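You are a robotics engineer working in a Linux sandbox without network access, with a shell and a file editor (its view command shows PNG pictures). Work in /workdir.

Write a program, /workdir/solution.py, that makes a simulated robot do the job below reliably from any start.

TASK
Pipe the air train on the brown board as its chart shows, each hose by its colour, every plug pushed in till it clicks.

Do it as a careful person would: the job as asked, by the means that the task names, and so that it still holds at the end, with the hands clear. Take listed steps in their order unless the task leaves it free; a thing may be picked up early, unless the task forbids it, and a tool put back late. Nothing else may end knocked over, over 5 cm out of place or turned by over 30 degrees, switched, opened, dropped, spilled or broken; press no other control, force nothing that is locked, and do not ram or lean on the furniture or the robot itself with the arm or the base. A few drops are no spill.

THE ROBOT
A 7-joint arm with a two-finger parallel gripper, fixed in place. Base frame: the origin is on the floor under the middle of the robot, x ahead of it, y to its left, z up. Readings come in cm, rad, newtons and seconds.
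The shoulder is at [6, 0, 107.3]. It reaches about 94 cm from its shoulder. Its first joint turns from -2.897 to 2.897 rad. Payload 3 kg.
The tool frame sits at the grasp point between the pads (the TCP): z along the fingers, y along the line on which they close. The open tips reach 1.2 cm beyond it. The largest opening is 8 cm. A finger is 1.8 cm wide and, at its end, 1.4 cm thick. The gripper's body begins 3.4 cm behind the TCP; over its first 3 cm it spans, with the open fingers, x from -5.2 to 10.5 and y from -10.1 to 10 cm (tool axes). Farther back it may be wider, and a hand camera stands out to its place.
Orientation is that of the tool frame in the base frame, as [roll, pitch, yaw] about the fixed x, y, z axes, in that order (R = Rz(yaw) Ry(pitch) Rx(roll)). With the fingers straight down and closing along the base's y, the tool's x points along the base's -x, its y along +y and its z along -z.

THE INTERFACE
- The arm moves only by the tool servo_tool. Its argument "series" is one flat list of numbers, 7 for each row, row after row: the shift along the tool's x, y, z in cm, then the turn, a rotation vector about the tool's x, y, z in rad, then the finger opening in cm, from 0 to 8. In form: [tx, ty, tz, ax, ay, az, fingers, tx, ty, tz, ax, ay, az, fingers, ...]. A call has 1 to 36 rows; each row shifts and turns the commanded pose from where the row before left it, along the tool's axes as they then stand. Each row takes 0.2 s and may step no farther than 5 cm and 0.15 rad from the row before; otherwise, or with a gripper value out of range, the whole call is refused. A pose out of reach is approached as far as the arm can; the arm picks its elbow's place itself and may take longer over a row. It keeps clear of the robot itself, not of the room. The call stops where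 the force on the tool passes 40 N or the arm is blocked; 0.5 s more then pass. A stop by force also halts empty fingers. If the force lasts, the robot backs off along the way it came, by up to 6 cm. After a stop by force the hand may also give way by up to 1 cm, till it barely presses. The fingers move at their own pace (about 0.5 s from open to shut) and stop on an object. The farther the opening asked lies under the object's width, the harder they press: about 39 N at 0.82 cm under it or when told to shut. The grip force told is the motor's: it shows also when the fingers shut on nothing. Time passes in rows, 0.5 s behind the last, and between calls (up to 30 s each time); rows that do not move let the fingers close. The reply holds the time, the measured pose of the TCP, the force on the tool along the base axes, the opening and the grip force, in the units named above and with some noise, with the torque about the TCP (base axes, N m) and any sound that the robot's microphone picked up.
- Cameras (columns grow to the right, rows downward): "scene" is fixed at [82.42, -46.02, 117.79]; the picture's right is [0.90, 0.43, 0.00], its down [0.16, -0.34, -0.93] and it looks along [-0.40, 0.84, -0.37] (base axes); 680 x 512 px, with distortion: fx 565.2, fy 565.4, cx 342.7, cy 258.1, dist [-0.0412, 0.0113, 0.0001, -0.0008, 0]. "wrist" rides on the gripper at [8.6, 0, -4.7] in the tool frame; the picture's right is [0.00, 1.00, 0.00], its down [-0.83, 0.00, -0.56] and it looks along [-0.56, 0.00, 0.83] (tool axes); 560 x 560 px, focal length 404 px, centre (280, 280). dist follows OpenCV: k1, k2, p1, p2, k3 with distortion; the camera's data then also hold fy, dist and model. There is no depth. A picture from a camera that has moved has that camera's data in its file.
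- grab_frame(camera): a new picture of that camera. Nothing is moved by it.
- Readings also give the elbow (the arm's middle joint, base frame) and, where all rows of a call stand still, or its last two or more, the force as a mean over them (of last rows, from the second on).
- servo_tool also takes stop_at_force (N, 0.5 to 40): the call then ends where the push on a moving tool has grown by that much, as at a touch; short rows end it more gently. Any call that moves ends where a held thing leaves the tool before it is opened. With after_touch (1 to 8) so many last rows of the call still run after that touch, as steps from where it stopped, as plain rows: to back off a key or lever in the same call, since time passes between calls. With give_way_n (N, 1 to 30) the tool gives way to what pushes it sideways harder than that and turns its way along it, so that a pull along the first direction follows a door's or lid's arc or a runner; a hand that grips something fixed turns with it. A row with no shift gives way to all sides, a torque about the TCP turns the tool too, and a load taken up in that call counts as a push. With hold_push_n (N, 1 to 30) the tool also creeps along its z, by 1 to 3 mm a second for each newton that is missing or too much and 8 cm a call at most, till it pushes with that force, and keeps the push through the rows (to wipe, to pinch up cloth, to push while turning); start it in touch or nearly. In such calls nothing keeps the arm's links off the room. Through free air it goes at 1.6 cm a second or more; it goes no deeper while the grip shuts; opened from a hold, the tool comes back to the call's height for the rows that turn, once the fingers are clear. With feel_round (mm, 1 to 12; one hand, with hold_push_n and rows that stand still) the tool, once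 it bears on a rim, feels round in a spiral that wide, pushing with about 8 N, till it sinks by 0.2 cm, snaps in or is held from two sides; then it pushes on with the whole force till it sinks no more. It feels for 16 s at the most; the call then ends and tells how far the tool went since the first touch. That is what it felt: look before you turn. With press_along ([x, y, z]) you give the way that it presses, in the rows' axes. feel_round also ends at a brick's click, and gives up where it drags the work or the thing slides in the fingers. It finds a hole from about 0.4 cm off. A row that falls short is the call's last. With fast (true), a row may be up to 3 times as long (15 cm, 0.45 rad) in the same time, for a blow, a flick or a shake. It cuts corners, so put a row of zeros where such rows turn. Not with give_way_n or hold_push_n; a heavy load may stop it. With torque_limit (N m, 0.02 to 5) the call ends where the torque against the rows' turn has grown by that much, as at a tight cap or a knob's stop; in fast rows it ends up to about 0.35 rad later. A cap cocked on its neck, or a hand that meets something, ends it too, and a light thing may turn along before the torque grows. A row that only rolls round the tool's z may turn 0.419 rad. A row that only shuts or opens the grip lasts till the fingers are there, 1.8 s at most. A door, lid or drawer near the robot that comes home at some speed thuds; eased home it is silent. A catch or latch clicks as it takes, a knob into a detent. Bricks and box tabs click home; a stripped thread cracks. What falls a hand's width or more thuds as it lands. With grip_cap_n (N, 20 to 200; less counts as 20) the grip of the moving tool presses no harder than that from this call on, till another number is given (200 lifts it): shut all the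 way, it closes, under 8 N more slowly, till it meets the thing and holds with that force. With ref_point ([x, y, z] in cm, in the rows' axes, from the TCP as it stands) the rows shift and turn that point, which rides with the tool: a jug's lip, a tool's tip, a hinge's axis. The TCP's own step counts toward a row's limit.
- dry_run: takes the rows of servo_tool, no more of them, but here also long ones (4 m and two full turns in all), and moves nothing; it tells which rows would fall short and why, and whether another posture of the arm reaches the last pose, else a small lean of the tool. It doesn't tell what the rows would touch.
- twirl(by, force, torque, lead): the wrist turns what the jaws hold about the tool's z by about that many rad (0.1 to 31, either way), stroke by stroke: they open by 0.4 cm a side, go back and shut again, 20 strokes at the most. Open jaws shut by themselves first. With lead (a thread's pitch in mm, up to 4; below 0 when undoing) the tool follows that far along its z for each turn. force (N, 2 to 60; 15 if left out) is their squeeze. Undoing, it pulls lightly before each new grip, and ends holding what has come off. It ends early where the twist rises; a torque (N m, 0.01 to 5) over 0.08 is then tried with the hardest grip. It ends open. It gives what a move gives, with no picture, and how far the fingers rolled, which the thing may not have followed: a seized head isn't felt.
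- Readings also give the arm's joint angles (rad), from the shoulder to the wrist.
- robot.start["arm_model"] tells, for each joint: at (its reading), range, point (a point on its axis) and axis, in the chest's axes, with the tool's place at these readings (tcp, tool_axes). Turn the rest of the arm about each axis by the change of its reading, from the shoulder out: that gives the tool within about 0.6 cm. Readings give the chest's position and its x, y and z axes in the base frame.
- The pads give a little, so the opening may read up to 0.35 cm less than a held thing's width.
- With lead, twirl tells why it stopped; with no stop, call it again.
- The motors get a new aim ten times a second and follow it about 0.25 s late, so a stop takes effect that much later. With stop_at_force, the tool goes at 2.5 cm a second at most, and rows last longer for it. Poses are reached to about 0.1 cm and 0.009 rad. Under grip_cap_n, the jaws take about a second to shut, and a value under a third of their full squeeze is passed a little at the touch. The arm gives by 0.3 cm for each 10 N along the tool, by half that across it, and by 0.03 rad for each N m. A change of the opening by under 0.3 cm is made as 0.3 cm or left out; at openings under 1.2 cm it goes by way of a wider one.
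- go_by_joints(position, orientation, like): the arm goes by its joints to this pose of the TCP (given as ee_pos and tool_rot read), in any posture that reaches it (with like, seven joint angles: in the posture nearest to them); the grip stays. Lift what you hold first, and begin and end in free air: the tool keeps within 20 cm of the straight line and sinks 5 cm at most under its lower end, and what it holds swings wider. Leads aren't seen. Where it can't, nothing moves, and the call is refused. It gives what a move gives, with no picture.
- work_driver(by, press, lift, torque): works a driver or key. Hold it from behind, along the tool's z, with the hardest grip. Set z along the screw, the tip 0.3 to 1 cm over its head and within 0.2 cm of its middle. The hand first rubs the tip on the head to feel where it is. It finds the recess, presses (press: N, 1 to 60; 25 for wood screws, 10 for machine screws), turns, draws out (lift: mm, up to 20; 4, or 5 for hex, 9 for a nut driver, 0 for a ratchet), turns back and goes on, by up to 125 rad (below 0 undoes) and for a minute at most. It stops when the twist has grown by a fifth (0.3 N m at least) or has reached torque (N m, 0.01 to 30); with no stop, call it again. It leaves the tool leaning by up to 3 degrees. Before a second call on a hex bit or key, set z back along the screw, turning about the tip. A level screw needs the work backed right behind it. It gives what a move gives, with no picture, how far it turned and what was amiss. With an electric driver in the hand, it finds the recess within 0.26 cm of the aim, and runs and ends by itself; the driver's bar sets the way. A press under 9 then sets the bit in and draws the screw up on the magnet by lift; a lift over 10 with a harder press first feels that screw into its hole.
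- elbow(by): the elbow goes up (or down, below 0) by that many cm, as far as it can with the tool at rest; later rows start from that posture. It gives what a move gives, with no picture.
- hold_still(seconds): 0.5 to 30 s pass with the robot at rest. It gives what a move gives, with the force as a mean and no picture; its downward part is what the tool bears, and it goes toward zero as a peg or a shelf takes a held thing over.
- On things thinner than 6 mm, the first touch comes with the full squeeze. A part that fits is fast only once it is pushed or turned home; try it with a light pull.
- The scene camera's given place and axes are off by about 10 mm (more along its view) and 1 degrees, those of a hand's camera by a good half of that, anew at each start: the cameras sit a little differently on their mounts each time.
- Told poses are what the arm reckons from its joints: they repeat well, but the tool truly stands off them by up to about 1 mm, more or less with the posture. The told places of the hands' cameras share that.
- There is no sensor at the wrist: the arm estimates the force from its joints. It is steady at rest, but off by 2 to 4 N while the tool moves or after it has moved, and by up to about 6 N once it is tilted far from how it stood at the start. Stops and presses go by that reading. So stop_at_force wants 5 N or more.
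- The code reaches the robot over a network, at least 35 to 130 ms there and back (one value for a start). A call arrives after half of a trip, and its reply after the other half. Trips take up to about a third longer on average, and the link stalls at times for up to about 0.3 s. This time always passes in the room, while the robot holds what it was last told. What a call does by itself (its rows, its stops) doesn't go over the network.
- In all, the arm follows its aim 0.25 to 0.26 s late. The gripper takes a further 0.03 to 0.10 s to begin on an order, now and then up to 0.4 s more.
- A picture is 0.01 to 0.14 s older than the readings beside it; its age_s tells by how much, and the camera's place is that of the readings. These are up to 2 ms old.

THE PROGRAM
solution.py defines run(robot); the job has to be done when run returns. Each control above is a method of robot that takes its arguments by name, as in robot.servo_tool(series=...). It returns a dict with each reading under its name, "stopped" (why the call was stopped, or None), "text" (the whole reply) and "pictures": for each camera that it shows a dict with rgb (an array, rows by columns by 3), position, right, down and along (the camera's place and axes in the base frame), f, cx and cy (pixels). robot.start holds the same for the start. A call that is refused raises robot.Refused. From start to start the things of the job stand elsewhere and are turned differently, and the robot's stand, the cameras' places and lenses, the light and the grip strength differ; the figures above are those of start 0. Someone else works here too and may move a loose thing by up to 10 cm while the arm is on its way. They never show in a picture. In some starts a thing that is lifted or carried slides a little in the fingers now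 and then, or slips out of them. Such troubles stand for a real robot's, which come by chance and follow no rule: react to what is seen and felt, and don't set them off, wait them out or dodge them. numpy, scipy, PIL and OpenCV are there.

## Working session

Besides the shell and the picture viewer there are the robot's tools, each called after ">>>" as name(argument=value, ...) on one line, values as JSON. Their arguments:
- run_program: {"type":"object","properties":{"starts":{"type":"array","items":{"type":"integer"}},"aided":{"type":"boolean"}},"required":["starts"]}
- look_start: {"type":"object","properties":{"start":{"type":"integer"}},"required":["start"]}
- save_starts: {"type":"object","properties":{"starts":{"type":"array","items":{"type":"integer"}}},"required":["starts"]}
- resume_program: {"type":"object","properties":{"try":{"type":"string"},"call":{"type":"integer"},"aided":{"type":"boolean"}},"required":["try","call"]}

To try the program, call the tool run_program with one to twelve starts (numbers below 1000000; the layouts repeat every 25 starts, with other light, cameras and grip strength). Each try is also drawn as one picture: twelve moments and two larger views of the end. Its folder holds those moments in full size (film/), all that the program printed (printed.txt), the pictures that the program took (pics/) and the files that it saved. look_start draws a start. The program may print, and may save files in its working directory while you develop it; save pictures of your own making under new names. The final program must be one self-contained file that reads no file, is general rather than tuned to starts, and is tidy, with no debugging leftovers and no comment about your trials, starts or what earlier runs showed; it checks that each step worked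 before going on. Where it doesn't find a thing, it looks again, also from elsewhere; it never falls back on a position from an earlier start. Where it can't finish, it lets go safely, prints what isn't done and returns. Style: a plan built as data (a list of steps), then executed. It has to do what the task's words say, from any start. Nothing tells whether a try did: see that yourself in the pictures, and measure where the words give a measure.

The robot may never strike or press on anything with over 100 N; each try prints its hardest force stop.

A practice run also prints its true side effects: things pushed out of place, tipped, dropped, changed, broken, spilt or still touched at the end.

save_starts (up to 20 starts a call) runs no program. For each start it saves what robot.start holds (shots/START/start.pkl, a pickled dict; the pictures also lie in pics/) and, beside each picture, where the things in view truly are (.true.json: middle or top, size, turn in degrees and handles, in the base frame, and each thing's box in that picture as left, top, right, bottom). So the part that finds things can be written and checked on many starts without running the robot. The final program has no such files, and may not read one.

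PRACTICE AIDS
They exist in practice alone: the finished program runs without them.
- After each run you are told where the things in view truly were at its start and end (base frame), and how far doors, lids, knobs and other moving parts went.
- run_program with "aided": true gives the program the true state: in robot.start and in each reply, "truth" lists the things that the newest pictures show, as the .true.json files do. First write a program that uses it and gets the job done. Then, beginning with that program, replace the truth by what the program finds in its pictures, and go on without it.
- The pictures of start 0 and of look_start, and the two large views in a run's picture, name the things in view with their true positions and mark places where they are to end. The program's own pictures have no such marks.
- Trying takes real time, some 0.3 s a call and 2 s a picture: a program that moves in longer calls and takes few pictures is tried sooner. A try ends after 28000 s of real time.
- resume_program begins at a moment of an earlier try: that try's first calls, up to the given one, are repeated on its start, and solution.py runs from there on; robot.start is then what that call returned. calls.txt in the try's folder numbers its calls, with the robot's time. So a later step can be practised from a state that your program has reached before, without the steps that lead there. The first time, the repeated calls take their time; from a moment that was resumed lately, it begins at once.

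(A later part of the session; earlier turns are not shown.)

```bash
cd /workdir; ls; wc -l dev/src/*; cat dev/build.sh; cat dev/src/a_base.py dev/src/c_world.py
```

```text
__pycache__
dev
pics
runs
shots
solution.py
start0
tmp
   75 dev/src/a_base.py
  117 dev/src/b_kin.py
  115 dev/src/c_world.py
  190 dev/src/d_view.py
  332 dev/src/e_plugs.py
  210 dev/src/f_arm.py
  131 dev/src/g_grasp.py
  180 dev/src/h_job.py
  292 dev/src/i_choose.py
  230 dev/src/j_work.py
 1872 total
#!/bin/sh
cd /workdir; cat dev/src/[a-z]_*.py > solution.py; [ "$1" = final ] || cat dev/wrap.py >> solution.py; python3 -m py_compile solution.py && wc -l solution.py
"""Pipes the air train on the brown board: five hoses, each plug pushed in till it clicks.

Lengths are in cm, angles in rad. The board's frame has its origin on the table under FLOW IN:
s runs along the row of sockets to the right, d away from the robot, z up.
"""
import heapq
from collections import namedtuple
from contextlib import suppress
from functools import cached_property, lru_cache
from itertools import combinations, islice, permutations, product

import cv2
import numpy as np
from scipy.linalg import solveh_banded
from scipy.ndimage import map_coordinates
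from scipy.optimize import least_squares
from scipy.sparse.csgraph import connected_components
from scipy.spatial import cKDTree
from scipy.spatial.transform import Rotation as Rot

UP = np.array([0.0, 0.0, 1.0])
TABLE = 74.0
CAMERA_AT = np.array([8.6, 0.0, -4.7])
CAMERA_TILT = np.radians(34.2)

Pose = namedtuple("Pose", "p R")


class Trouble(Exception):
    """A step did not work; its text says what was seen or felt."""


class NoWay(Trouble):
    """The arm can't get to a pose; it has come to no harm."""


def unit(v):
    v = np.asarray(v, float)
    return v / (np.linalg.norm(v, axis=-1, keepdims=True) + 1e-12)


def turn(rotvec):
    return Rot.from_rotvec(rotvec).as_matrix()


def frame(z, x):
    """Axes with the given z, and x as near to the given one as can be."""
    z = unit(z)
    x = unit(x - z * np.dot(x, z))
    return np.column_stack([x, np.cross(z, x), z])


def inverse(pose):
    return Pose(-pose.R.T @ pose.p, pose.R.T)


def compose(a, b):
    return Pose(a.p + a.R @ b.p, a.R @ b.R)


def raised(pose, height):
    return Pose(pose.p + height * UP, pose.R)


def between(a, b, shift, angle):
    """Poses from behind a up to b, in even steps no longer than shift and angle."""
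    w = Rot.from_matrix(a.R.T @ b.R).as_rotvec()
    n = max(1, int(np.ceil(max(np.linalg.norm(b.p - a.p) / shift, np.linalg.norm(w) / angle))))
    return [Pose(a.p + (b.p - a.p) * k / n, a.R @ turn(w * k / n)) for k in range(1, n + 1)]


def look_pose(target, direction, distance, top):
    """Tool pose whose camera looks at target along direction, the picture's top toward top."""
    R = frame(direction, np.asarray(top, float)) @ turn([0, CAMERA_TILT, 0])
    return Pose(target - distance * unit(direction) - R @ CAMERA_AT, R)


# ---------------------------------------------------------------- the workplace, in the board's frame

# Socket faces: place along the row, and height over the table.
SOCKETS = {name: np.array([s, 0.0, z]) for name, s, z in [
    ("FLOW IN", 0.0, 9.6), ("FLOW OUT", 3.8, 9.6), ("DRYER IN", 8.6, 11.1), ("DRYER OUT", 12.4, 11.1),
    ("TRAP IN", 17.2, 9.1), ("TRAP OUT", 21.0, 9.1), ("FOAM IN", 25.8, 11.1), ("FOAM OUT", 29.6, 11.1),
    ("METER IN", 36.3, 9.1)]}
PUMP_OUTLET = np.array([-9.0, -1.5, 6.5])

# Boxes as s, d and z ranges.
HEADS = [(s - 3.6, s + 3.6, -3.2, 1.65, z - 2.2, z)
         for s, z in [(1.9, 9.6), (10.5, 11.1), (19.1, 9.1), (27.7, 11.1), (36.3, 9.1)]]
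OPAQUE = HEADS + [(32.9, 39.7, -3.2, 1.65, 0, 7), (-10.4, -3.5, -3.9, 2.9, 0, 6), (0.0, 3.8, -2.3, 1.5, 0, 7.4)]
COLUMNS = [(s - r * wide, s + r * wide, -0.7 - r * deep, -0.7 + r * deep, 0, top) for s in (10.5, 19.1, 27.7)
           for r, top in [(1.85, 9), (2.85, 1.9)] for wide, deep in [(1, 0.4), (0.75, 0.75), (0.4, 1)]]
BOARD = (-11.5, 41.0, -5.5, 4.5, 0, 1.2)
CHART_STAND = (-18.0, 46.0, 7.0, 35.0, 0, 27.0)
TABLE_TOP = (-42.0, 76.0, -20.5, 30.0, -5.0, 0.0)
WALL = (-99.0, -44.0, -150.0, 99.0, -74.0, 150.0)
# The table comes first.
SOLIDS = np.array([(-99, 150, -20.5, 99, -20, 0), BOARD, CHART_STAND, WALL, *OPAQUE, *COLUMNS], float)

# A plug along its axis, from the tip: brass pin, eight-sided body, conical sleeve.
PIN_END, BODY_END, SLEEVE_END = 1.4, 3.75, 4.8
PIN_RADIUS, BODY_RADIUS, HOSE_RADIUS = 0.275, 0.775, 0.32
# A hose's length, and its bending stiffness over a plug's weight.
HOSE_LENGTH, HOSE_STIFFNESS = 37, 85.0
# With one plug upright, the hose stands as an arch, and its other plug hangs about this far aside and lower.
HANG_ASIDE, HANG_LOWER = 5.8, 6.5


class Plug(namedtuple("Plug", "tip axis")):
    """A plug's tip, and the way that it points."""

    def at(self, back):
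        return self.tip - np.multiply.outer(back, self.axis)

    def moved(self, pose):
        return Plug(pose.p + pose.R @ self.tip, pose.R @ self.axis)


def heading(yaw):
    """The level direction that is turned left by yaw from straight away from the robot."""
    return np.array([-np.sin(yaw), np.cos(yaw), 0.0])


def gap(points, boxes):
    """Distance of each point from the nearest box; below zero inside one."""
    sides = np.reshape(boxes, (-1, 3, 2)).transpose(1, 2, 0)
    out = [np.maximum(low - x[..., None], x[..., None] - high)
           for x, (low, high) in zip(np.moveaxis(points, -1, 0), sides)]
    return (np.sqrt(sum(np.maximum(x, 0) ** 2 for x in out)) + np.minimum(np.max(out, 0), 0)).min(-1)


def inland(points):
    """How far each point lies from the table's front and side edges."""
    s, d = points[..., 0], points[..., 1]
    return np.min([s - TABLE_TOP[0], TABLE_TOP[1] - s, d - TABLE_TOP[2]], 0)


def lattice(box, step):
    """Points that fill a box, no farther apart than step."""
    sides = [np.linspace(a, b, int(np.ceil((b - a) / step)) + 1) for a, b in np.reshape(box, (3, 2))]
    return np.stack(np.meshgrid(*sides, indexing="ij"), -1).reshape(-1, 3)


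def arch(a, b):
    """Points along a hose that stands on two upright plugs."""
    rise, t = (HOSE_LENGTH - 0.6 * np.linalg.norm(b - a)) / 1.55 * UP, np.linspace(0, 1, 30)[:, None]
    return (1 - t) ** 3 * a + 3 * t * (1 - t) * ((1 - t) * a + t * b + rise) + t ** 3 * b


@lru_cache
def wires(boxes, step):
    """Points along the edges of the boxes."""
    points = [(lattice(box, step), np.reshape(box, (3, 2))) for box in boxes]
    return np.vstack([x[np.isclose(x[..., None], ends).any(2).sum(1) > 1] for x, ends in points])


def placed(points, p, R):
    """Points given in the tool's axes, for one pose or for many."""
    return np.asarray(p)[..., None, :] + points @ np.swapaxes(R, -1, -2)


def clearance(boxes, step, p, R, solids):
    """How far boxes of the hand keep from the solids, with the tool at one place or several; 2 cm at the most."""
    points, sides = placed(wires(boxes, step), p, R).reshape(-1, 3), np.reshape(solids, (-1, 3, 2))
    sides = sides[((sides[..., 0] < points.max(0) + 2) & (sides[..., 1] > points.min(0) - 2)).all(1)]
    if not len(sides):
        return 2.0
    corners = sides[:, range(3), list(product((0, 1), repeat=3))].reshape(-1, 1, 3)
    return min(2.0, gap(points, sides).min(), gap((corners - p) @ R, boxes).min())


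def finger_boxes(opening):
    """The two fingers in the tool's axes."""
    return tuple((-0.9, 0.9, *sorted([side * opening / 2, side * (opening / 2 + thick)]), z0, z1)
                 for side in (-1, 1) for thick, z0, z1 in [(1.4, -0.6, 1.2), (2.0, -1.5, -0.6), (2.55, -3.4, -1.5)])


# The gripper's body, the camera on its stalk, and the wrist.
PALM_BOXES = ((-2.0, 2.0, -10.1, 10.1, -7.0, -3.4), (-3.1, 3.1, -10.1, 10.1, -10.0, -7.0),
              (-5.2, -2.7, -1.6, 1.6, -8.3, -4.6), (3.0, 7.2, -1.0, 1.0, -9.5, -7.5),
              (7.2, 9.8, -1.5, 1.5, -7.8, -4.9), (9.8, 10.5, -1.5, 1.5, -7.5, -6.0))
WRIST_BOX = (-5.0, 5.0, -5.0, 5.0, -25.0, -10.0)


def hand_points(opening):
    return wires((*finger_boxes(opening), *PALM_BOXES, WRIST_BOX), 2.6)


def lowest_tip(pose, opening):
    return placed(wires(finger_boxes(opening), 9), *pose)[:, 2].min()
```

```bash
cd /workdir; cat dev/src/i_choose.py
```

```text
# ---------------------------------------------------------------- choosing how to take and where to put

# A plug to take: how the jaws are skewed on it, the grasp, how its other end will hang (None if that is fast),
# and the socket that it stands in, if any; then the postures to come in, its new socket and the hand's heading there.
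Pick = namedtuple("Pick", "plug skew grasp hang out_of postures socket yaw", defaults=[None] * 4)
# A place to take a hose by: which end is wanted, how far along the hose from that end's plug, and its curvature there.
Handle = namedtuple("Handle", "point axis radius wanted arc curve")
# A hose to move: its handle, the grasp, the postures to come in, and the key poses to its new place.
Move = namedtuple("Move", "handle grasp postures way")
SLIDE_HEIGHT = 4.0
# Where a held plug's tip waits, from its socket.
WAITING = np.array([0.0, -8.5, 2.5])


def best_first(options, *tests):
    """Yields (cost, thing) in the order of the costs. Each test gives a further cost and a new thing, or None."""
    queue = sorted((cost, rank, 0, thing) for rank, (cost, thing) in enumerate(options))
    while queue:
        cost, rank, passed, thing = heapq.heappop(queue)
        if passed == len(tests):
            yield cost, thing
        elif result := tests[passed](thing):
            heapq.heappush(queue, (cost + result[0], rank, passed + 1, result[1]))


class Planner(Watcher):
    """Chooses grasps and ways. It remembers grasps that missed, handles that were tried, and awkward hangs."""

    def __init__(self, robot):
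        super().__init__(robot)
        self.missed = []
        self.tried, self.awkward = ({colour: [] for colour in CHART} for _ in range(2))

    def placements(self, colour, held, hang):
        """Sockets and headings for the held plug that hand and arm reach with ease, with costs, the best first."""
        free, options = self.free_sockets(colour) if hang is None else CHART[colour], []
        obstacles = self.obstacles(free)
        hoses = np.vstack([np.zeros((0, 3)), *(line for other, line in self.arm.arches.items() if other != colour)])
        for socket, yaw in product(free, np.radians(np.arange(-80, 81, 10))):
            pose = upright(held, yaw, seat(socket).tip)
            brushed = gap((hoses - pose.p) @ pose.R, [*PALM_BOXES, WRIST_BOX]) < HOSE_RADIUS
            cost = abs(yaw) + 0.06 * brushed.sum()
            if hang is not None:
                cost += hanging_cost(socket, free[1 - free.index(socket)], yaw, hang)
                s, d, _ = hanging_place(socket, yaw, hang)
                cost += 2 * sum(abs(s - x[0]) < 2.5 and d > x[1] - 1.2 for x in self.awkward[colour])
            options.append((cost, (socket, yaw)))

        def room(place):
            pose = upright(held, place[1], seat(place[0]).tip)
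            least = clearance((*finger_boxes(2.0), *PALM_BOXES), 0.6, *pose, obstacles)
            return 60 * max(0.0, 0.3 - least), place

        def ease(place):
            poses = [upright(held, place[1], tip) for tip in (seat(place[0]).tip, SOCKETS[place[0]] + WAITING)]
            least = min(max(map(self.arm.kinematics.margin, self.arm.postures(pose)), default=0) for pose in poses)
            return least and (10 * max(0.0, 0.4 - least), place)

        return best_first(options, room, ease)

    def completed(self, colour, pick):
        """The pick with a socket to which the arm can carry the plug, and the cost of that; or None."""
        plug = skewed(pick.plug, pick.grasp.way, pick.skew)
        held = plug.moved(inverse(pick.grasp.pose))
        for cost, (socket, yaw) in islice(self.placements(colour, held, pick.hang), 3):
            ways = carry_ways(pick.grasp, plug, upright(held, yaw, SOCKETS[socket] + WAITING), pick.out_of)
            if postures := self.arm.entries_for(pick.grasp, ways, colour, [held.tip]):
                return cost, pick._replace(postures=postures, socket=socket, yaw=yaw)
        return None

    def onward_costs(self, colour):
        """For each loose end, how much worse it is to seat it first than the other one."""
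        ends = self.ends[colour]
        if self.anchor(colour) is not None or not ends[0].plug:
            return np.zeros(len(ends))
        hangs = [end.hang for end in ends] + [np.array([-np.sign(ends[0].hang[0]) * HANG_ASIDE, 0, -HANG_LOWER])]
        costs = np.array([next(self.placements(colour, HELD, hang), [99])[0] for hang in hangs[:2]])
        return (costs - costs.min())[:len(ends)]

    def choose_pick(self, colour):
        """The best slanted grasp on a loose plug, or None."""
        obstacles, balls, options, blocked = self.obstacles(), balls_of(sum(self.ends.values(), [])), [], []
        for end, onward in zip(self.ends[colour], self.onward_costs(colour)):
            if not end.plug or onward > 4.6 + 2.5 * len(self.tried[colour]):
                continue
            around = end.without_stretch(balls, end.plug.at(2.4))
            hang = end.hang if self.anchor(colour) is None else None
            for (way, cost), skew, slant, opening in product(
                    ways_onto(end.plug.axis), (0, 8, -8, 16, -16, 24, -24), (45, 49, 40, 54, 35, 59), (3.4, 2.4)):
                cost += onward + abs(skew) / 8 + abs(slant - 45) / 6 + 0.6 * (opening < 3)
                if opening > 2.1 + 0.035 * abs(skew):
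                    options.append((cost, (end, around, hang, way, skew, np.radians(slant), opening)))

        def fits(option):
            end, around, hang, way, skew, slant, opening = option
            grasp = plug_grasp(skewed(end.plug, way, skew), way, slant, opening)
            # A plug that hangs swings away as soon as the gripper's body touches its hose.
            pushes = max(0.0, 0.35 * (end.plug.axis[2] < -0.5) - grasp.hose_room(end.line[:12]))
            missed = sum(map(grasp.resembles, self.missed))
            if pushes > 0.45 or missed > 1 or not self.arm.kinematics.may_reach(grasp.pose):
                return None
            if (clutter := grasp.clutter(around)) > 0.2 or (room := grasp.room(obstacles)) < 0.2:
                return None
            cost = 6 * clutter + 8 * pushes + 2 * missed + (3 + 6 * bool(self.missed)) * max(0.0, 0.7 - room)
            return cost, Pick(end.plug, skew, grasp, hang)

        for _, pick in best_first(options, fits):
            if len(blocked) < 6 and not any(pick.grasp.resembles(grasp, 0.35) for grasp in blocked):
                if self.arm.entries(pick.grasp.before, pick.grasp.pose):
                    if result := self.completed(colour, pick):
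                        return result[1]
                    blocked.append(pick.grasp)
        return None

    def choose_reseat(self, colour):
        """A grasp on the hose's one seated plug, to seat it anew so that the other one hangs within reach; or None."""
        other, = self.free_sockets(colour)
        socket, = self.seated & set(CHART[colour])
        toward = np.sign(SOCKETS[other] - SOCKETS[socket])[0]
        usual = SOCKETS[socket] + [toward * HANG_ASIDE, 0, -HANG_LOWER]
        place = usual if self.hanging[colour] is None else self.hanging[colour]
        self.awkward[colour].append(place)
        for seen in (end.plug.at(2.4) for end in self.ends[colour] if end.plug and end.plug.axis[2] < -0.5):
            # A plug that is caught on or behind the units doesn't show how it would hang if it were free.
            if seen[2] < SOCKETS[socket][2] - 1 and (seen[1] < 0.5 or seen[0] > BOARD[1]):
                place = seen
                self.awkward[colour].append(seen)
        balls, options = balls_of(end for end in self.ends[colour] if end.plug), []
        balls = balls[np.linalg.norm(balls[:, :2] - SOCKETS[socket][:2], axis=1) > 1.2]
        for yaw in np.radians(np.arange(-50, 51, 10)):
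            grasp = plug_grasp(seat(socket), heading(yaw), SLANT, 2.2)
            pick = Pick(seat(socket), 0, grasp, turn(-yaw * UP) @ (place - SOCKETS[socket] - UP), socket)
            if grasp.room(self.obstacles([socket])) > 0.3:
                cost = abs(yaw) + 6 * grasp.clutter(balls, palm=0.02) + 2 * sum(map(grasp.resembles, self.missed))
                options.append((cost + next(self.placements(colour, HELD, pick.hang), [99])[0], pick))
        results = (self.completed(colour, pick) for _, pick in best_first(options))
        return next((result[1] for result in results if result), None)

    def suits(self, plug):
        """Whether a plug that lay about so could be grasped slantwise and turned upright, with some leeway."""
        level = Plug(np.r_[plug.tip[:2], 0.72], unit(plug.axis * [1, 1, 0]))
        grasps = [plug_grasp(skewed(level, UP, skew), -UP) for skew in (0, -20, 20)]
        return (level.axis[1] < 0.5 and all(self.arm.kinematics.may_reach(grasp.before, 3.5) for grasp in grasps)
                and clearance(PALM_BOXES, 1.2, *grasps[0].pose, SOLIDS[1:]) > 1.2 and grasps[0].room(SOLIDS) > 0.5
                and all(self.arm.postures(grasp.pose) for grasp in grasps))

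    def resting_places(self, colour, aside):
        """Where before the board a plug could be laid, with the hose's other one to that side; the best first."""
        others, places = self.other_balls(colour)[:, :3], []
        for s, sign in product(range(-5, 50, 5), (1, -1)):
            plug, partner = (Plug(np.array([s, -12 + sign * np.sign(aside) * half, 1.1]), np.array([sign, 0, 0.0]))
                             for half in (-3, 3))
            cost = (np.abs(others - plug.at(10))[:, :2] < [15, 9]).all(1).sum() + abs(s - 25)
            if colour != "black" or (s < 10 and sign > 0):
                places.append((cost + 50 * (not self.suits(plug)) + 25 * (not self.suits(partner)), plug))
        return [plug for _, plug in best_first(places)]

    def handles(self, colour):
        """Places to take the hose by, each with a cost: best a plug, but the middle if it has to be lifted off things."""
        ends, loose, out = self.ends[colour], self.anchor(colour) is None, []
        tangled = loose and not lies_flat(ends)
        for wanted, onward in zip(ends, self.onward_costs(colour)):
            for end in ends:
                if end.plug:
                    arc = -2 if end is wanted else HOSE_LENGTH + 2
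                    out.append((onward + 3 * tangled + 5 * (arc > 0),
                                Handle(end.plug.at(2.7), end.plug.axis, 0.72, wanted, arc, 0.0)))
            line = wanted.line
            first = 0 if wanted.plug or not loose else max(0, HOSE_LENGTH - len(line)) // 2
            for k in range(2, min(len(line) - 2, HOSE_LENGTH if loose else 13)):
                point, arc, to_middle = line[k], first + k, HOSE_LENGTH / 2 - first - k
                axis, curve = unit(line[k - 1] - line[k + 1]), np.linalg.norm(line[k - 2] + line[k + 2] - 2 * point) / 4
                if 0 < point[2] < 1.0:
                    point, axis = np.r_[point[:2], HOSE_RADIUS], unit(axis * [1, 1, 0])
                cost = min(4.5 + arc / 4, 3 + abs(to_middle) / 2) if tangled else 1.5 + arc / 4 + 10 * curve
                out.append((onward + min(cost, 7), Handle(point, axis * np.sign(to_middle), HOSE_RADIUS, wanted, arc, curve)))
        return [(cost, handle) for cost, handle in out if handle.point[2] > 0 and inland(handle.point) > 0.5]

    def handle_grasps(self, colour):
        """Handles with grasps by which the hose can be moved, each with a cost: the best two for each stretch."""
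        obstacles, balls, options, taken = self.obstacles(), balls_of(sum(self.ends.values(), [])), [], []
        for (cost, handle), skew, slant, camera in product(
                self.handles(colour), (0, 20, -20), np.radians([0, 25, -25, 48, -48]), (1, -1)):
            cost += 2 * sum(np.linalg.norm(handle.point - x) < 2.5 for x in self.tried[colour])
            options.append((cost + abs(slant) * 2 + abs(skew) / 12, (handle, skew, slant, camera)))

        def is_new(handle):
            return sum(other.wanted is handle.wanted and abs(other.arc - handle.arc) < 4 for other in taken) < 2

        def fits(option):
            handle, skew, slant, camera = option
            way, opening = ways_onto(handle.axis)[0][0], 2 * handle.radius + 1.3 + 0.03 * abs(skew)
            depth = 1.2 * np.cos(slant) + 0.9 * abs(np.sin(slant)) - min(0.8, handle.point[2] - 0.06)
            axis = turn(way * np.radians(skew)) @ handle.axis
            grasp = grasp_at(handle.point, axis, way, slant, depth, opening, camera)
            if not is_new(handle) or not self.arm.kinematics.may_reach(grasp.before) or grasp.room(obstacles) < 0.4:
                return None
            end = min(self.ends[colour], key=lambda end: np.linalg.norm(end.balls[:, :3] - handle.point, axis=1).min())
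            return 5 * grasp.clutter(end.without_stretch(balls, handle.point)), (handle, grasp)

        for cost, (handle, grasp) in best_first(options, fits):
            if is_new(handle) and self.arm.entries(grasp.before, grasp.pose):
                taken.append(handle)
                yield cost, (handle, grasp)

    def swings(self, colour, points, heavy, pivot, outward):
        """Turns about pivot and shifts that leave the points clear, and the heavy ones inland; with costs, in order.

        What lies at the pivot can be drawn outward, but hardly be pushed, or slip sideways.
        """
        rest = cKDTree(np.vstack([self.other_balls(colour)[:, :2], [999, 999]]))
        anchor, options = self.anchor(colour), []
        for angle in np.radians(np.arange(-96, 97, 6)):
            spin = turn(UP * angle)
            shifts = lattice((-1, 24, -1, 1, 0, 0), 1.0) @ frame(UP, spin @ outward).T
            moved = (pivot + shifts[:, None] + (points - pivot) @ spin.T) * [1, 1, 0]
            fine = (gap(moved, [BOARD, CHART_STAND]).min(1) > 1.0) & (inland(moved) > np.where(heavy, 3.0, -4)).all(1)
            if anchor is not None:
                fine &= np.linalg.norm(moved[:, 0] - anchor, axis=1) < HOSE_LENGTH - 5
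            crowding = np.maximum(0, 3.5 - rest.query(moved[..., :2], distance_upper_bound=4)[0]) * (1 + 3 * heavy)
            costs = np.linalg.norm(moved - points * [1, 1, 0], axis=2).mean(1) + 8 * crowding.mean(1)
            costs += (np.maximum(0, np.where(heavy, 6, 1) - inland(moved)) * np.where(heavy, 1.6, 0.6)).max(1)
            options += [(cost, (angle, shift)) for cost, shift in zip(costs[fine], shifts[fine]) if cost < 32]
        return best_first(options)

    def slides(self, colour, handle, grasp):
        """For a hose that lies flat: key poses that slide it to where it suits, with costs.

        Held near a plug or near its bend, the hose swings round the other of the two, and draws that after it.
        It isn't held in the bend itself: the jaws would straighten that, and spread the plugs.
        """
        ends, wanted, loose = self.ends[colour], handle.wanted, self.anchor(colour) is None
        plug = wanted.plug or Plug(wanted.line[0], unit(wanted.line[0] - wanted.line[2]))
        plugs = [end.plug.at(back) for end in ends if end.plug for back in (1.0, 3.0)]
        points = np.vstack([*plugs, wanted.line[:HOSE_LENGTH if loose else 8:3]])
        near_bend = loose and abs(handle.arc - HOSE_LENGTH / 2) < 10
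        pivot = plug.at(2.4) if near_bend else wanted.line[:HOSE_LENGTH // 2 + 1][-1]
        beside = [plug.at(2.4) - end.plug.at(2.4) for end in ends if end.plug and end is not wanted]
        heavy = np.arange(len(points)) < len(plugs)
        swings = self.swings(colour, points, heavy, pivot, handle.point - pivot) if handle.curve < 0.15 else []
        for cost, (angle, shift) in swings:
            motions = [sliding(pivot, angle * share, shift * share) for share in np.linspace(0, 1, 5)]
            step = plug.moved(motions[-1]).at(2.4) - plug.at(2.4)
            parted = all(np.linalg.norm(x) > 3.6 or (step @ unit(x) > 4.5 and handle.arc < 9) for x in beside)
            clear = min(gap(placed(points * [1, 1, 0], *motion), BOARD).min() for motion in motions[2:]) > -0.1
            if np.linalg.norm(step) + 12 * abs(angle) > 4 and parted and clear and self.suits(plug.moved(motions[-1])):
                poses = [compose(motion, grasp.pose) for motion in motions]
                yield max(0.0, cost - 10) / 4, [raised(pose, SLIDE_HEIGHT) for pose in poses] + poses[-1:]

    def lifts(self, colour, handle, grasp):
        """Key poses that lift the hose clear of everything, bring it before the board and lay it along that."""
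        to_middle, height = HOSE_LENGTH / 2 - handle.arc, 14 if colour == "black" else 30
        aside = handle.wanted.hang[0] * np.sign(to_middle) if handle.wanted.plug else HANG_ASIDE
        hold = compose(inverse(Pose(handle.point, frame(grasp.way, handle.axis))), grasp.pose)
        first, back = raised(grasp.pose, SLIDE_HEIGHT), SLEEVE_END + HOSE_LENGTH / 2 - abs(to_middle)
        # What hangs over the table's edge is drawn away from it, or it would catch there.
        overhangs = any(end.line[:, 2].min() < -4 for end in self.ends[colour])
        start = Pose(np.array([first.p[0], TABLE_TOP[2] - 6, first.p[2] + 4]), first.R) if overhangs else first
        for place, side in product(self.resting_places(colour, aside), (1, -1)):
            if abs(to_middle) < 5:
                goal = compose(Pose(np.array([place.at(19)[0], -10.5, 1.1]), frame(-UP, side * heading(0))), hold)
                over = Pose(goal.p + 14 * place.axis + (height - 5) * UP, goal.R)
            else:
                goal = compose(Pose(place.at(back), frame(-UP, place.axis)), hold)
                over = raised(goal, height)
            drawn = 8 * (side < 0) * unit((self.arm.kinematics.shoulder - start.p) * [1, 1, 0])
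            s, d, _ = start.p + drawn
            yield 0.0, [first, start, Pose(np.array([s, d, over.p[2] + 3]), first.R),
                        Pose(np.array([s, min(d, over.p[1]), over.p[2] + 2]), over.R), over, raised(goal, 3), goal]

    def choose_move(self, colour):
        """How to take the hose to a better place. Sliding is preferred to lifting, till it has been tried enough."""
        kinds = {self.lifts: 5 if len(self.tried[colour]) < 3 else -5}
        if lies_flat(self.ends[colour]):
            kinds[self.slides] = 0
        options = [(cost + kinds[ways], (ways, *hold)) for cost, hold in islice(self.handle_grasps(colour), 20)
                   for ways in kinds]

        def carried(option):
            ways, handle, grasp = option
            reached = ((cost, way) for cost, way in islice(ways(colour, handle, grasp), 16) if all(
                Grasp(pose, -UP, grasp.opening).room(SOLIDS) > 0.3 and self.arm.postures(pose) for pose in way[::-1]))
            for cost, way in islice(reached, 3):
                if postures := self.arm.entries_for(grasp, [way[:-1]], colour):
                    return cost, Move(handle, grasp, postures, way)
            return None

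        for _, move in best_first(options, carried):
            return move
        raise Trouble(f"the hand can't bring the {colour} hose to a better place")
```

```bash
cd /workdir; cat dev/src/j_work.py
```

```text
# ---------------------------------------------------------------- handling

# Tilts of a plug that sticks in its socket, in degrees: about the jaws' line and across it.
ROCKING = [(3, 0), (-3, 0), (0, 2.5), (0, -2.5)]
REST = np.zeros(6)


class Job(Planner):
    """Takes the plugs and seats them. Its way_back holds the poses by which the held hose can be put down."""

    def __init__(self, robot):
        super().__init__(robot)
        self.holding, self.way_back, self.checked = None, (), set()

    def reach_for(self, grasp, postures):
        """Brings the open hand before a grasp, in the first of the postures that the arm can get into."""
        self.arm.grip(grasp.opening)
        for posture in postures:
            with suppress(NoWay):
                return self.arm.travel(grasp.before, postures=[posture])
        self.missed.append(grasp)
        raise NoWay("the arm can't get to the hose")

    def close_on(self, colour, grasp, least, most):
        """Moves in and shuts the fingers on something of about that width."""
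        arm = self.arm
        self.missed.append(grasp)
        self.checked.clear()
        arm.line([Pose(grasp.pose.p - 1.5 * grasp.approach, grasp.pose.R)], stop_at_force=12)
        arm.line([grasp.pose], step=0.3, stop_at_force=12)
        if np.linalg.norm(arm.pose.p - grasp.pose.p) > 0.45:
            raise Trouble("the open hand stopped short of its grasp")
        arm.grip(0.0)
        if not least < arm.width < most:
            raise Trouble(f"the fingers closed to {arm.width:.2f} cm")
        self.holding, self.missed = colour, []

    def let_go(self, opening, way):
        """Opens the fingers and draws the hand back."""
        self.arm.grip(opening)
        self.holding, self.way_back = None, ()
        self.arm.line([Pose(self.arm.pose.p - 6 * way, self.arm.pose.R)], step=1.0)

    def move_hose(self, colour):
        """Brings a hose whose plugs can't be grasped slantwise to a better place."""
        arm, (handle, grasp, postures, way) = self.arm, self.choose_move(colour)
        self.tried[colour].append(handle.point)
        self.reach_for(grasp, postures)
        if misfit([arm.view()], colour, handle.point[None])[0] > 0.6:
            raise Trouble(f"the {colour} hose is no longer where it was")
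        self.close_on(colour, grasp, 0.25, 2 * handle.radius + 0.4)
        self.way_back = (way[0], grasp.pose)
        arm.line(way[:1], step=1.0)
        arm.travel(way[-2], [way[1:-2]], hose=colour)
        arm.line([raised(way[-1], 0.1)], step=0.5, stop_at_force=10)
        self.ends[colour] = [end.moved(compose(way[-1], inverse(grasp.pose))) for end in self.ends[colour]]
        self.let_go(grasp.opening, unit(way[-1].R[:, 2] - UP * (way[-1].p[2] < 3)))

    def prepare(self, colour):
        """Finds a plug of the hose to take, and moves the hose if need be. Returns the pick and the views."""
        for _ in range(4):
            views = self.locate(colour)
            if pick := self.choose_pick(colour):
                return pick, views
            if not self.seated & set(CHART[colour]):
                self.move_hose(colour)
            elif pick := self.choose_reseat(colour):
                return pick, views
        raise Trouble(f"no plug of the {colour} hose can be grasped")

    def in_hand(self, colour, expected, wary=True):
        """Looks at the held plug, and gives it in the tool's axes. If wary, a blur or a slight turn isn't believed."""
        view = self.arm.view()
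        plug, sharp = fit_held(view, expected.moved(view.tool))
        held = plug.moved(inverse(view.tool))
        if likeness([view], colour, *plug) < 0.55 or not 2.85 < held.tip @ held.axis < 4.5:
            raise Trouble(f"the {colour} plug doesn't sit right in the fingers")
        if wary and sharp < 28:
            return expected
        turned = held.axis - expected.axis
        return Plug(held.tip, unit(expected.axis + turned * (ramp(np.linalg.norm(turned), 0.06, 0.04) if wary else 1)))

    def take(self, colour, pick, views):
        """Takes the plug and holds it upright before its socket. Returns how it is held."""
        arm, grasp, plug = self.arm, pick.grasp, skewed(pick.plug, pick.grasp.way, pick.skew)
        self.reach_for(grasp, pick.postures)
        if not pick.out_of:
            if not (seen := last_look(views, arm.view(), colour, pick.plug)):
                raise Trouble(f"the {colour} plug is no longer where it was")
            plug, slant = skewed(seen, grasp.way, pick.skew), np.arcsin(plug.axis @ grasp.pose.R[:, 2])
            grasp = plug_grasp(plug, grasp.way, slant, grasp.opening)
        self.close_on(colour, grasp, 1.2, 1.7)
        tip, axis = plug.moved(inverse(arm.pose))
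        held = Plug(tip * [1, 0, 1], unit(axis * [1, 0, 1]))
        goal = upright(held, pick.yaw, SOCKETS[pick.socket] + WAITING)
        ways = carry_ways(grasp, plug, goal, pick.out_of)
        if pick.out_of:
            self.note_out(colour, pick.out_of)
            down = plug_grasp(self.resting_places(colour, pick.hang[0])[0], -UP).pose
            self.way_back = (ways[0][-2], raised(down, 14), raised(down, 3), down)
        else:
            self.in_hand(colour, held)
            self.way_back = (*ways[0][-3::-1], raised(grasp.pose, 0.3))
        arm.line(ways[0][:1], step=0.5 if pick.out_of else 1.0)
        arm.travel(goal, [way[1:-1] for way in ways], load=[held.tip], hose=colour)
        return self.in_hand(colour, held)

    def press(self, rows, force, **options):
        """Presses the held plug down through the rows; true once it has clicked."""
        arm = self.arm
        arm.servo(rows, hold_push_n=force, press_along=(-UP @ arm.pose.R).tolist(), **options)
        if arm.width < 1.1:
            raise Trouble(f"the {self.holding} plug left the fingers")
        return "snap" in arm.sounds

    def try_socket(self, held, socket, yaw, wide):
        """Sets the pin on the hole, feels for that within wide (mm) if need be, and pushes. True if it clicks."""
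        arm, face = self.arm, SOCKETS[socket]

        def entered():
            return held.moved(arm.pose).tip[2] < face[2] - 0.3

        for _ in range(2):
            arm.line([upright(held, yaw, face + 0.3 * UP)], step=0.5)
        arm.sounds = ""
        arm.line([upright(held, yaw, face - 0.7 * UP)], step=0.12, stop_at_force=8)
        clicked = not entered() and self.press([REST] * 4, 13)
        if not clicked and not entered():
            clicked = self.press([REST] * 4, 12, feel_round=wide)
            arm.line([upright(held, yaw, held.moved(arm.pose).tip)])
        if clicked or not entered():
            return clicked
        clicked, tilt = self.press([REST] * 6, 24), np.zeros(3)
        for pitch, roll in ROCKING:
            rock = np.radians(pitch * np.array([0, 1, 0]) + roll * np.cross(held.axis, [0, 1, 0])) - tilt
            count, tilt = int(np.ceil(np.linalg.norm(rock) / 0.012)), tilt + rock
            rows = [np.r_[0, 0, 0, rock / count]] * count + [REST] * 2
            clicked = clicked or self.press(rows, 27, ref_point=held.at(0.6).tolist())
        return clicked

    def push_home(self, colour, held, socket, yaw):
        """Brings the pin over the hole and pushes till the plug clicks; where it doesn't, lifts it and looks again."""
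        arm, face = self.arm, SOCKETS[socket]
        if not arm.line([upright(held, yaw, face + shift) for shift in ([0, -4, 1.5], [0, 0, 1.2])], step=1.0):
            raise Trouble(f"the way to {socket} was blocked ({arm.reading['stopped']})")
        for attempt, wide in enumerate((4, 4, 7, 9)):
            held = self.in_hand(colour, held, wary=not attempt)
            if self.try_socket(held, socket, yaw, wide):
                return
            arm.line([upright(held, yaw, held.moved(arm.pose).tip), upright(held, yaw, face + 1.4 * UP)], step=0.4)
        raise Trouble(f"the {colour} plug doesn't click in {socket}")

    def plug_in(self, colour):
        """Takes one plug of the hose and seats it."""
        pick, views = self.prepare(colour)
        socket, yaw = pick.socket, pick.yaw
        self.push_home(colour, self.take(colour, pick, views), socket, yaw)
        self.note_in(colour, socket, None if pick.hang is None else hanging_place(socket, yaw, pick.hang))
        self.let_go(2.1, heading(yaw) - 0.4 * UP)
        print(f"{colour} plug clicked into {socket}")

    def pipe(self, colour):
        for _ in range(5):
            if self.free_sockets(colour):
                self.plug_in(colour)
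        if self.free_sockets(colour):
            raise Trouble("its second plug stays out of the hand's reach")

    def inspect(self, colour):
        """Seats any plug of the hose that is out, and looks at both unless nothing was handled since the last look."""
        self.pipe(colour)
        if colour not in self.checked:
            middle = np.mean([SOCKETS[socket] for socket in CHART[colour]], axis=0)
            self.confirm(colour, self.look_round(middle + 2 * UP, FROM_FRONT, 30))
            self.checked.add(colour)

    def put_back(self):
        """Puts down what the hand holds, if anything, and clears the hand."""
        arm = self.arm
        if self.way_back and arm.width > 0.25:
            with suppress(Trouble):
                if 9 < arm.pose.p[2] < 19 and gap(arm.pose.p * [1, 1, 0], BOARD) < 0.1:
                    arm.line([Pose(arm.pose.p + shift, arm.pose.R) for shift in ([0, 0, 2.5], [0, -9, 3])], step=0.7)
                arm.travel(self.way_back[-2], [self.way_back[:-2]], hose=self.holding)
            arrived = np.linalg.norm(arm.pose.p - self.way_back[-2].p) < 2
            down = self.way_back[-1] if arrived else Pose(np.r_[arm.pose.p[:2], 3], arm.pose.R)
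            arm.line([down], step=0.7, stop_at_force=10)
        if arm.opening < 8:
            self.let_go(min(8.0, max(arm.opening, arm.width + 1.2)), arm.pose.R[:, 2])

    def park(self):
        self.arm.grip(8.0)
        self.arm.travel(Pose(np.array([18, -22, 34.0]), frame(-UP, -heading(0))))


# ---------------------------------------------------------------- the plan

Step = namedtuple("Step", "name action arguments tries")


def execute(job, plan):
    """Runs the steps in order, each till it works or its tries are used up. Returns those that never worked."""
    failed = []
    for step in plan:
        for _ in range(step.tries):
            try:
                step.action(job, *step.arguments)
                break
            except Exception as trouble:
                print(f"{step.name}: {trouble}")
                job.put_back()
        else:
            failed.append(step)
    return failed


def run(robot):
    job = Job(robot)
    survey = [Step("find the board", Job.find_board, (), 2),
              Step("measure the board", Job.measure_board, (), 2),
              Step("find the hoses", Job.find_hoses, (), 2)]
    if not any(execute(job, [step]) for step in survey):
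        order = job.order()
        execute(job, [*(Step(f"pipe the {colour} hose", Job.pipe, (colour,), 7) for colour in order),
                      *(Step(f"check the {colour} hose", Job.inspect, (colour,), 3) for colour in order * 2),
                      Step("draw the hand clear", Job.park, (), 2)])
    missing = [f"{colour} in {socket}" for colour in CHART for socket in job.free_sockets(colour)]
    print("not done: " + ", ".join(missing) if missing else "all nine plugs are in")
```

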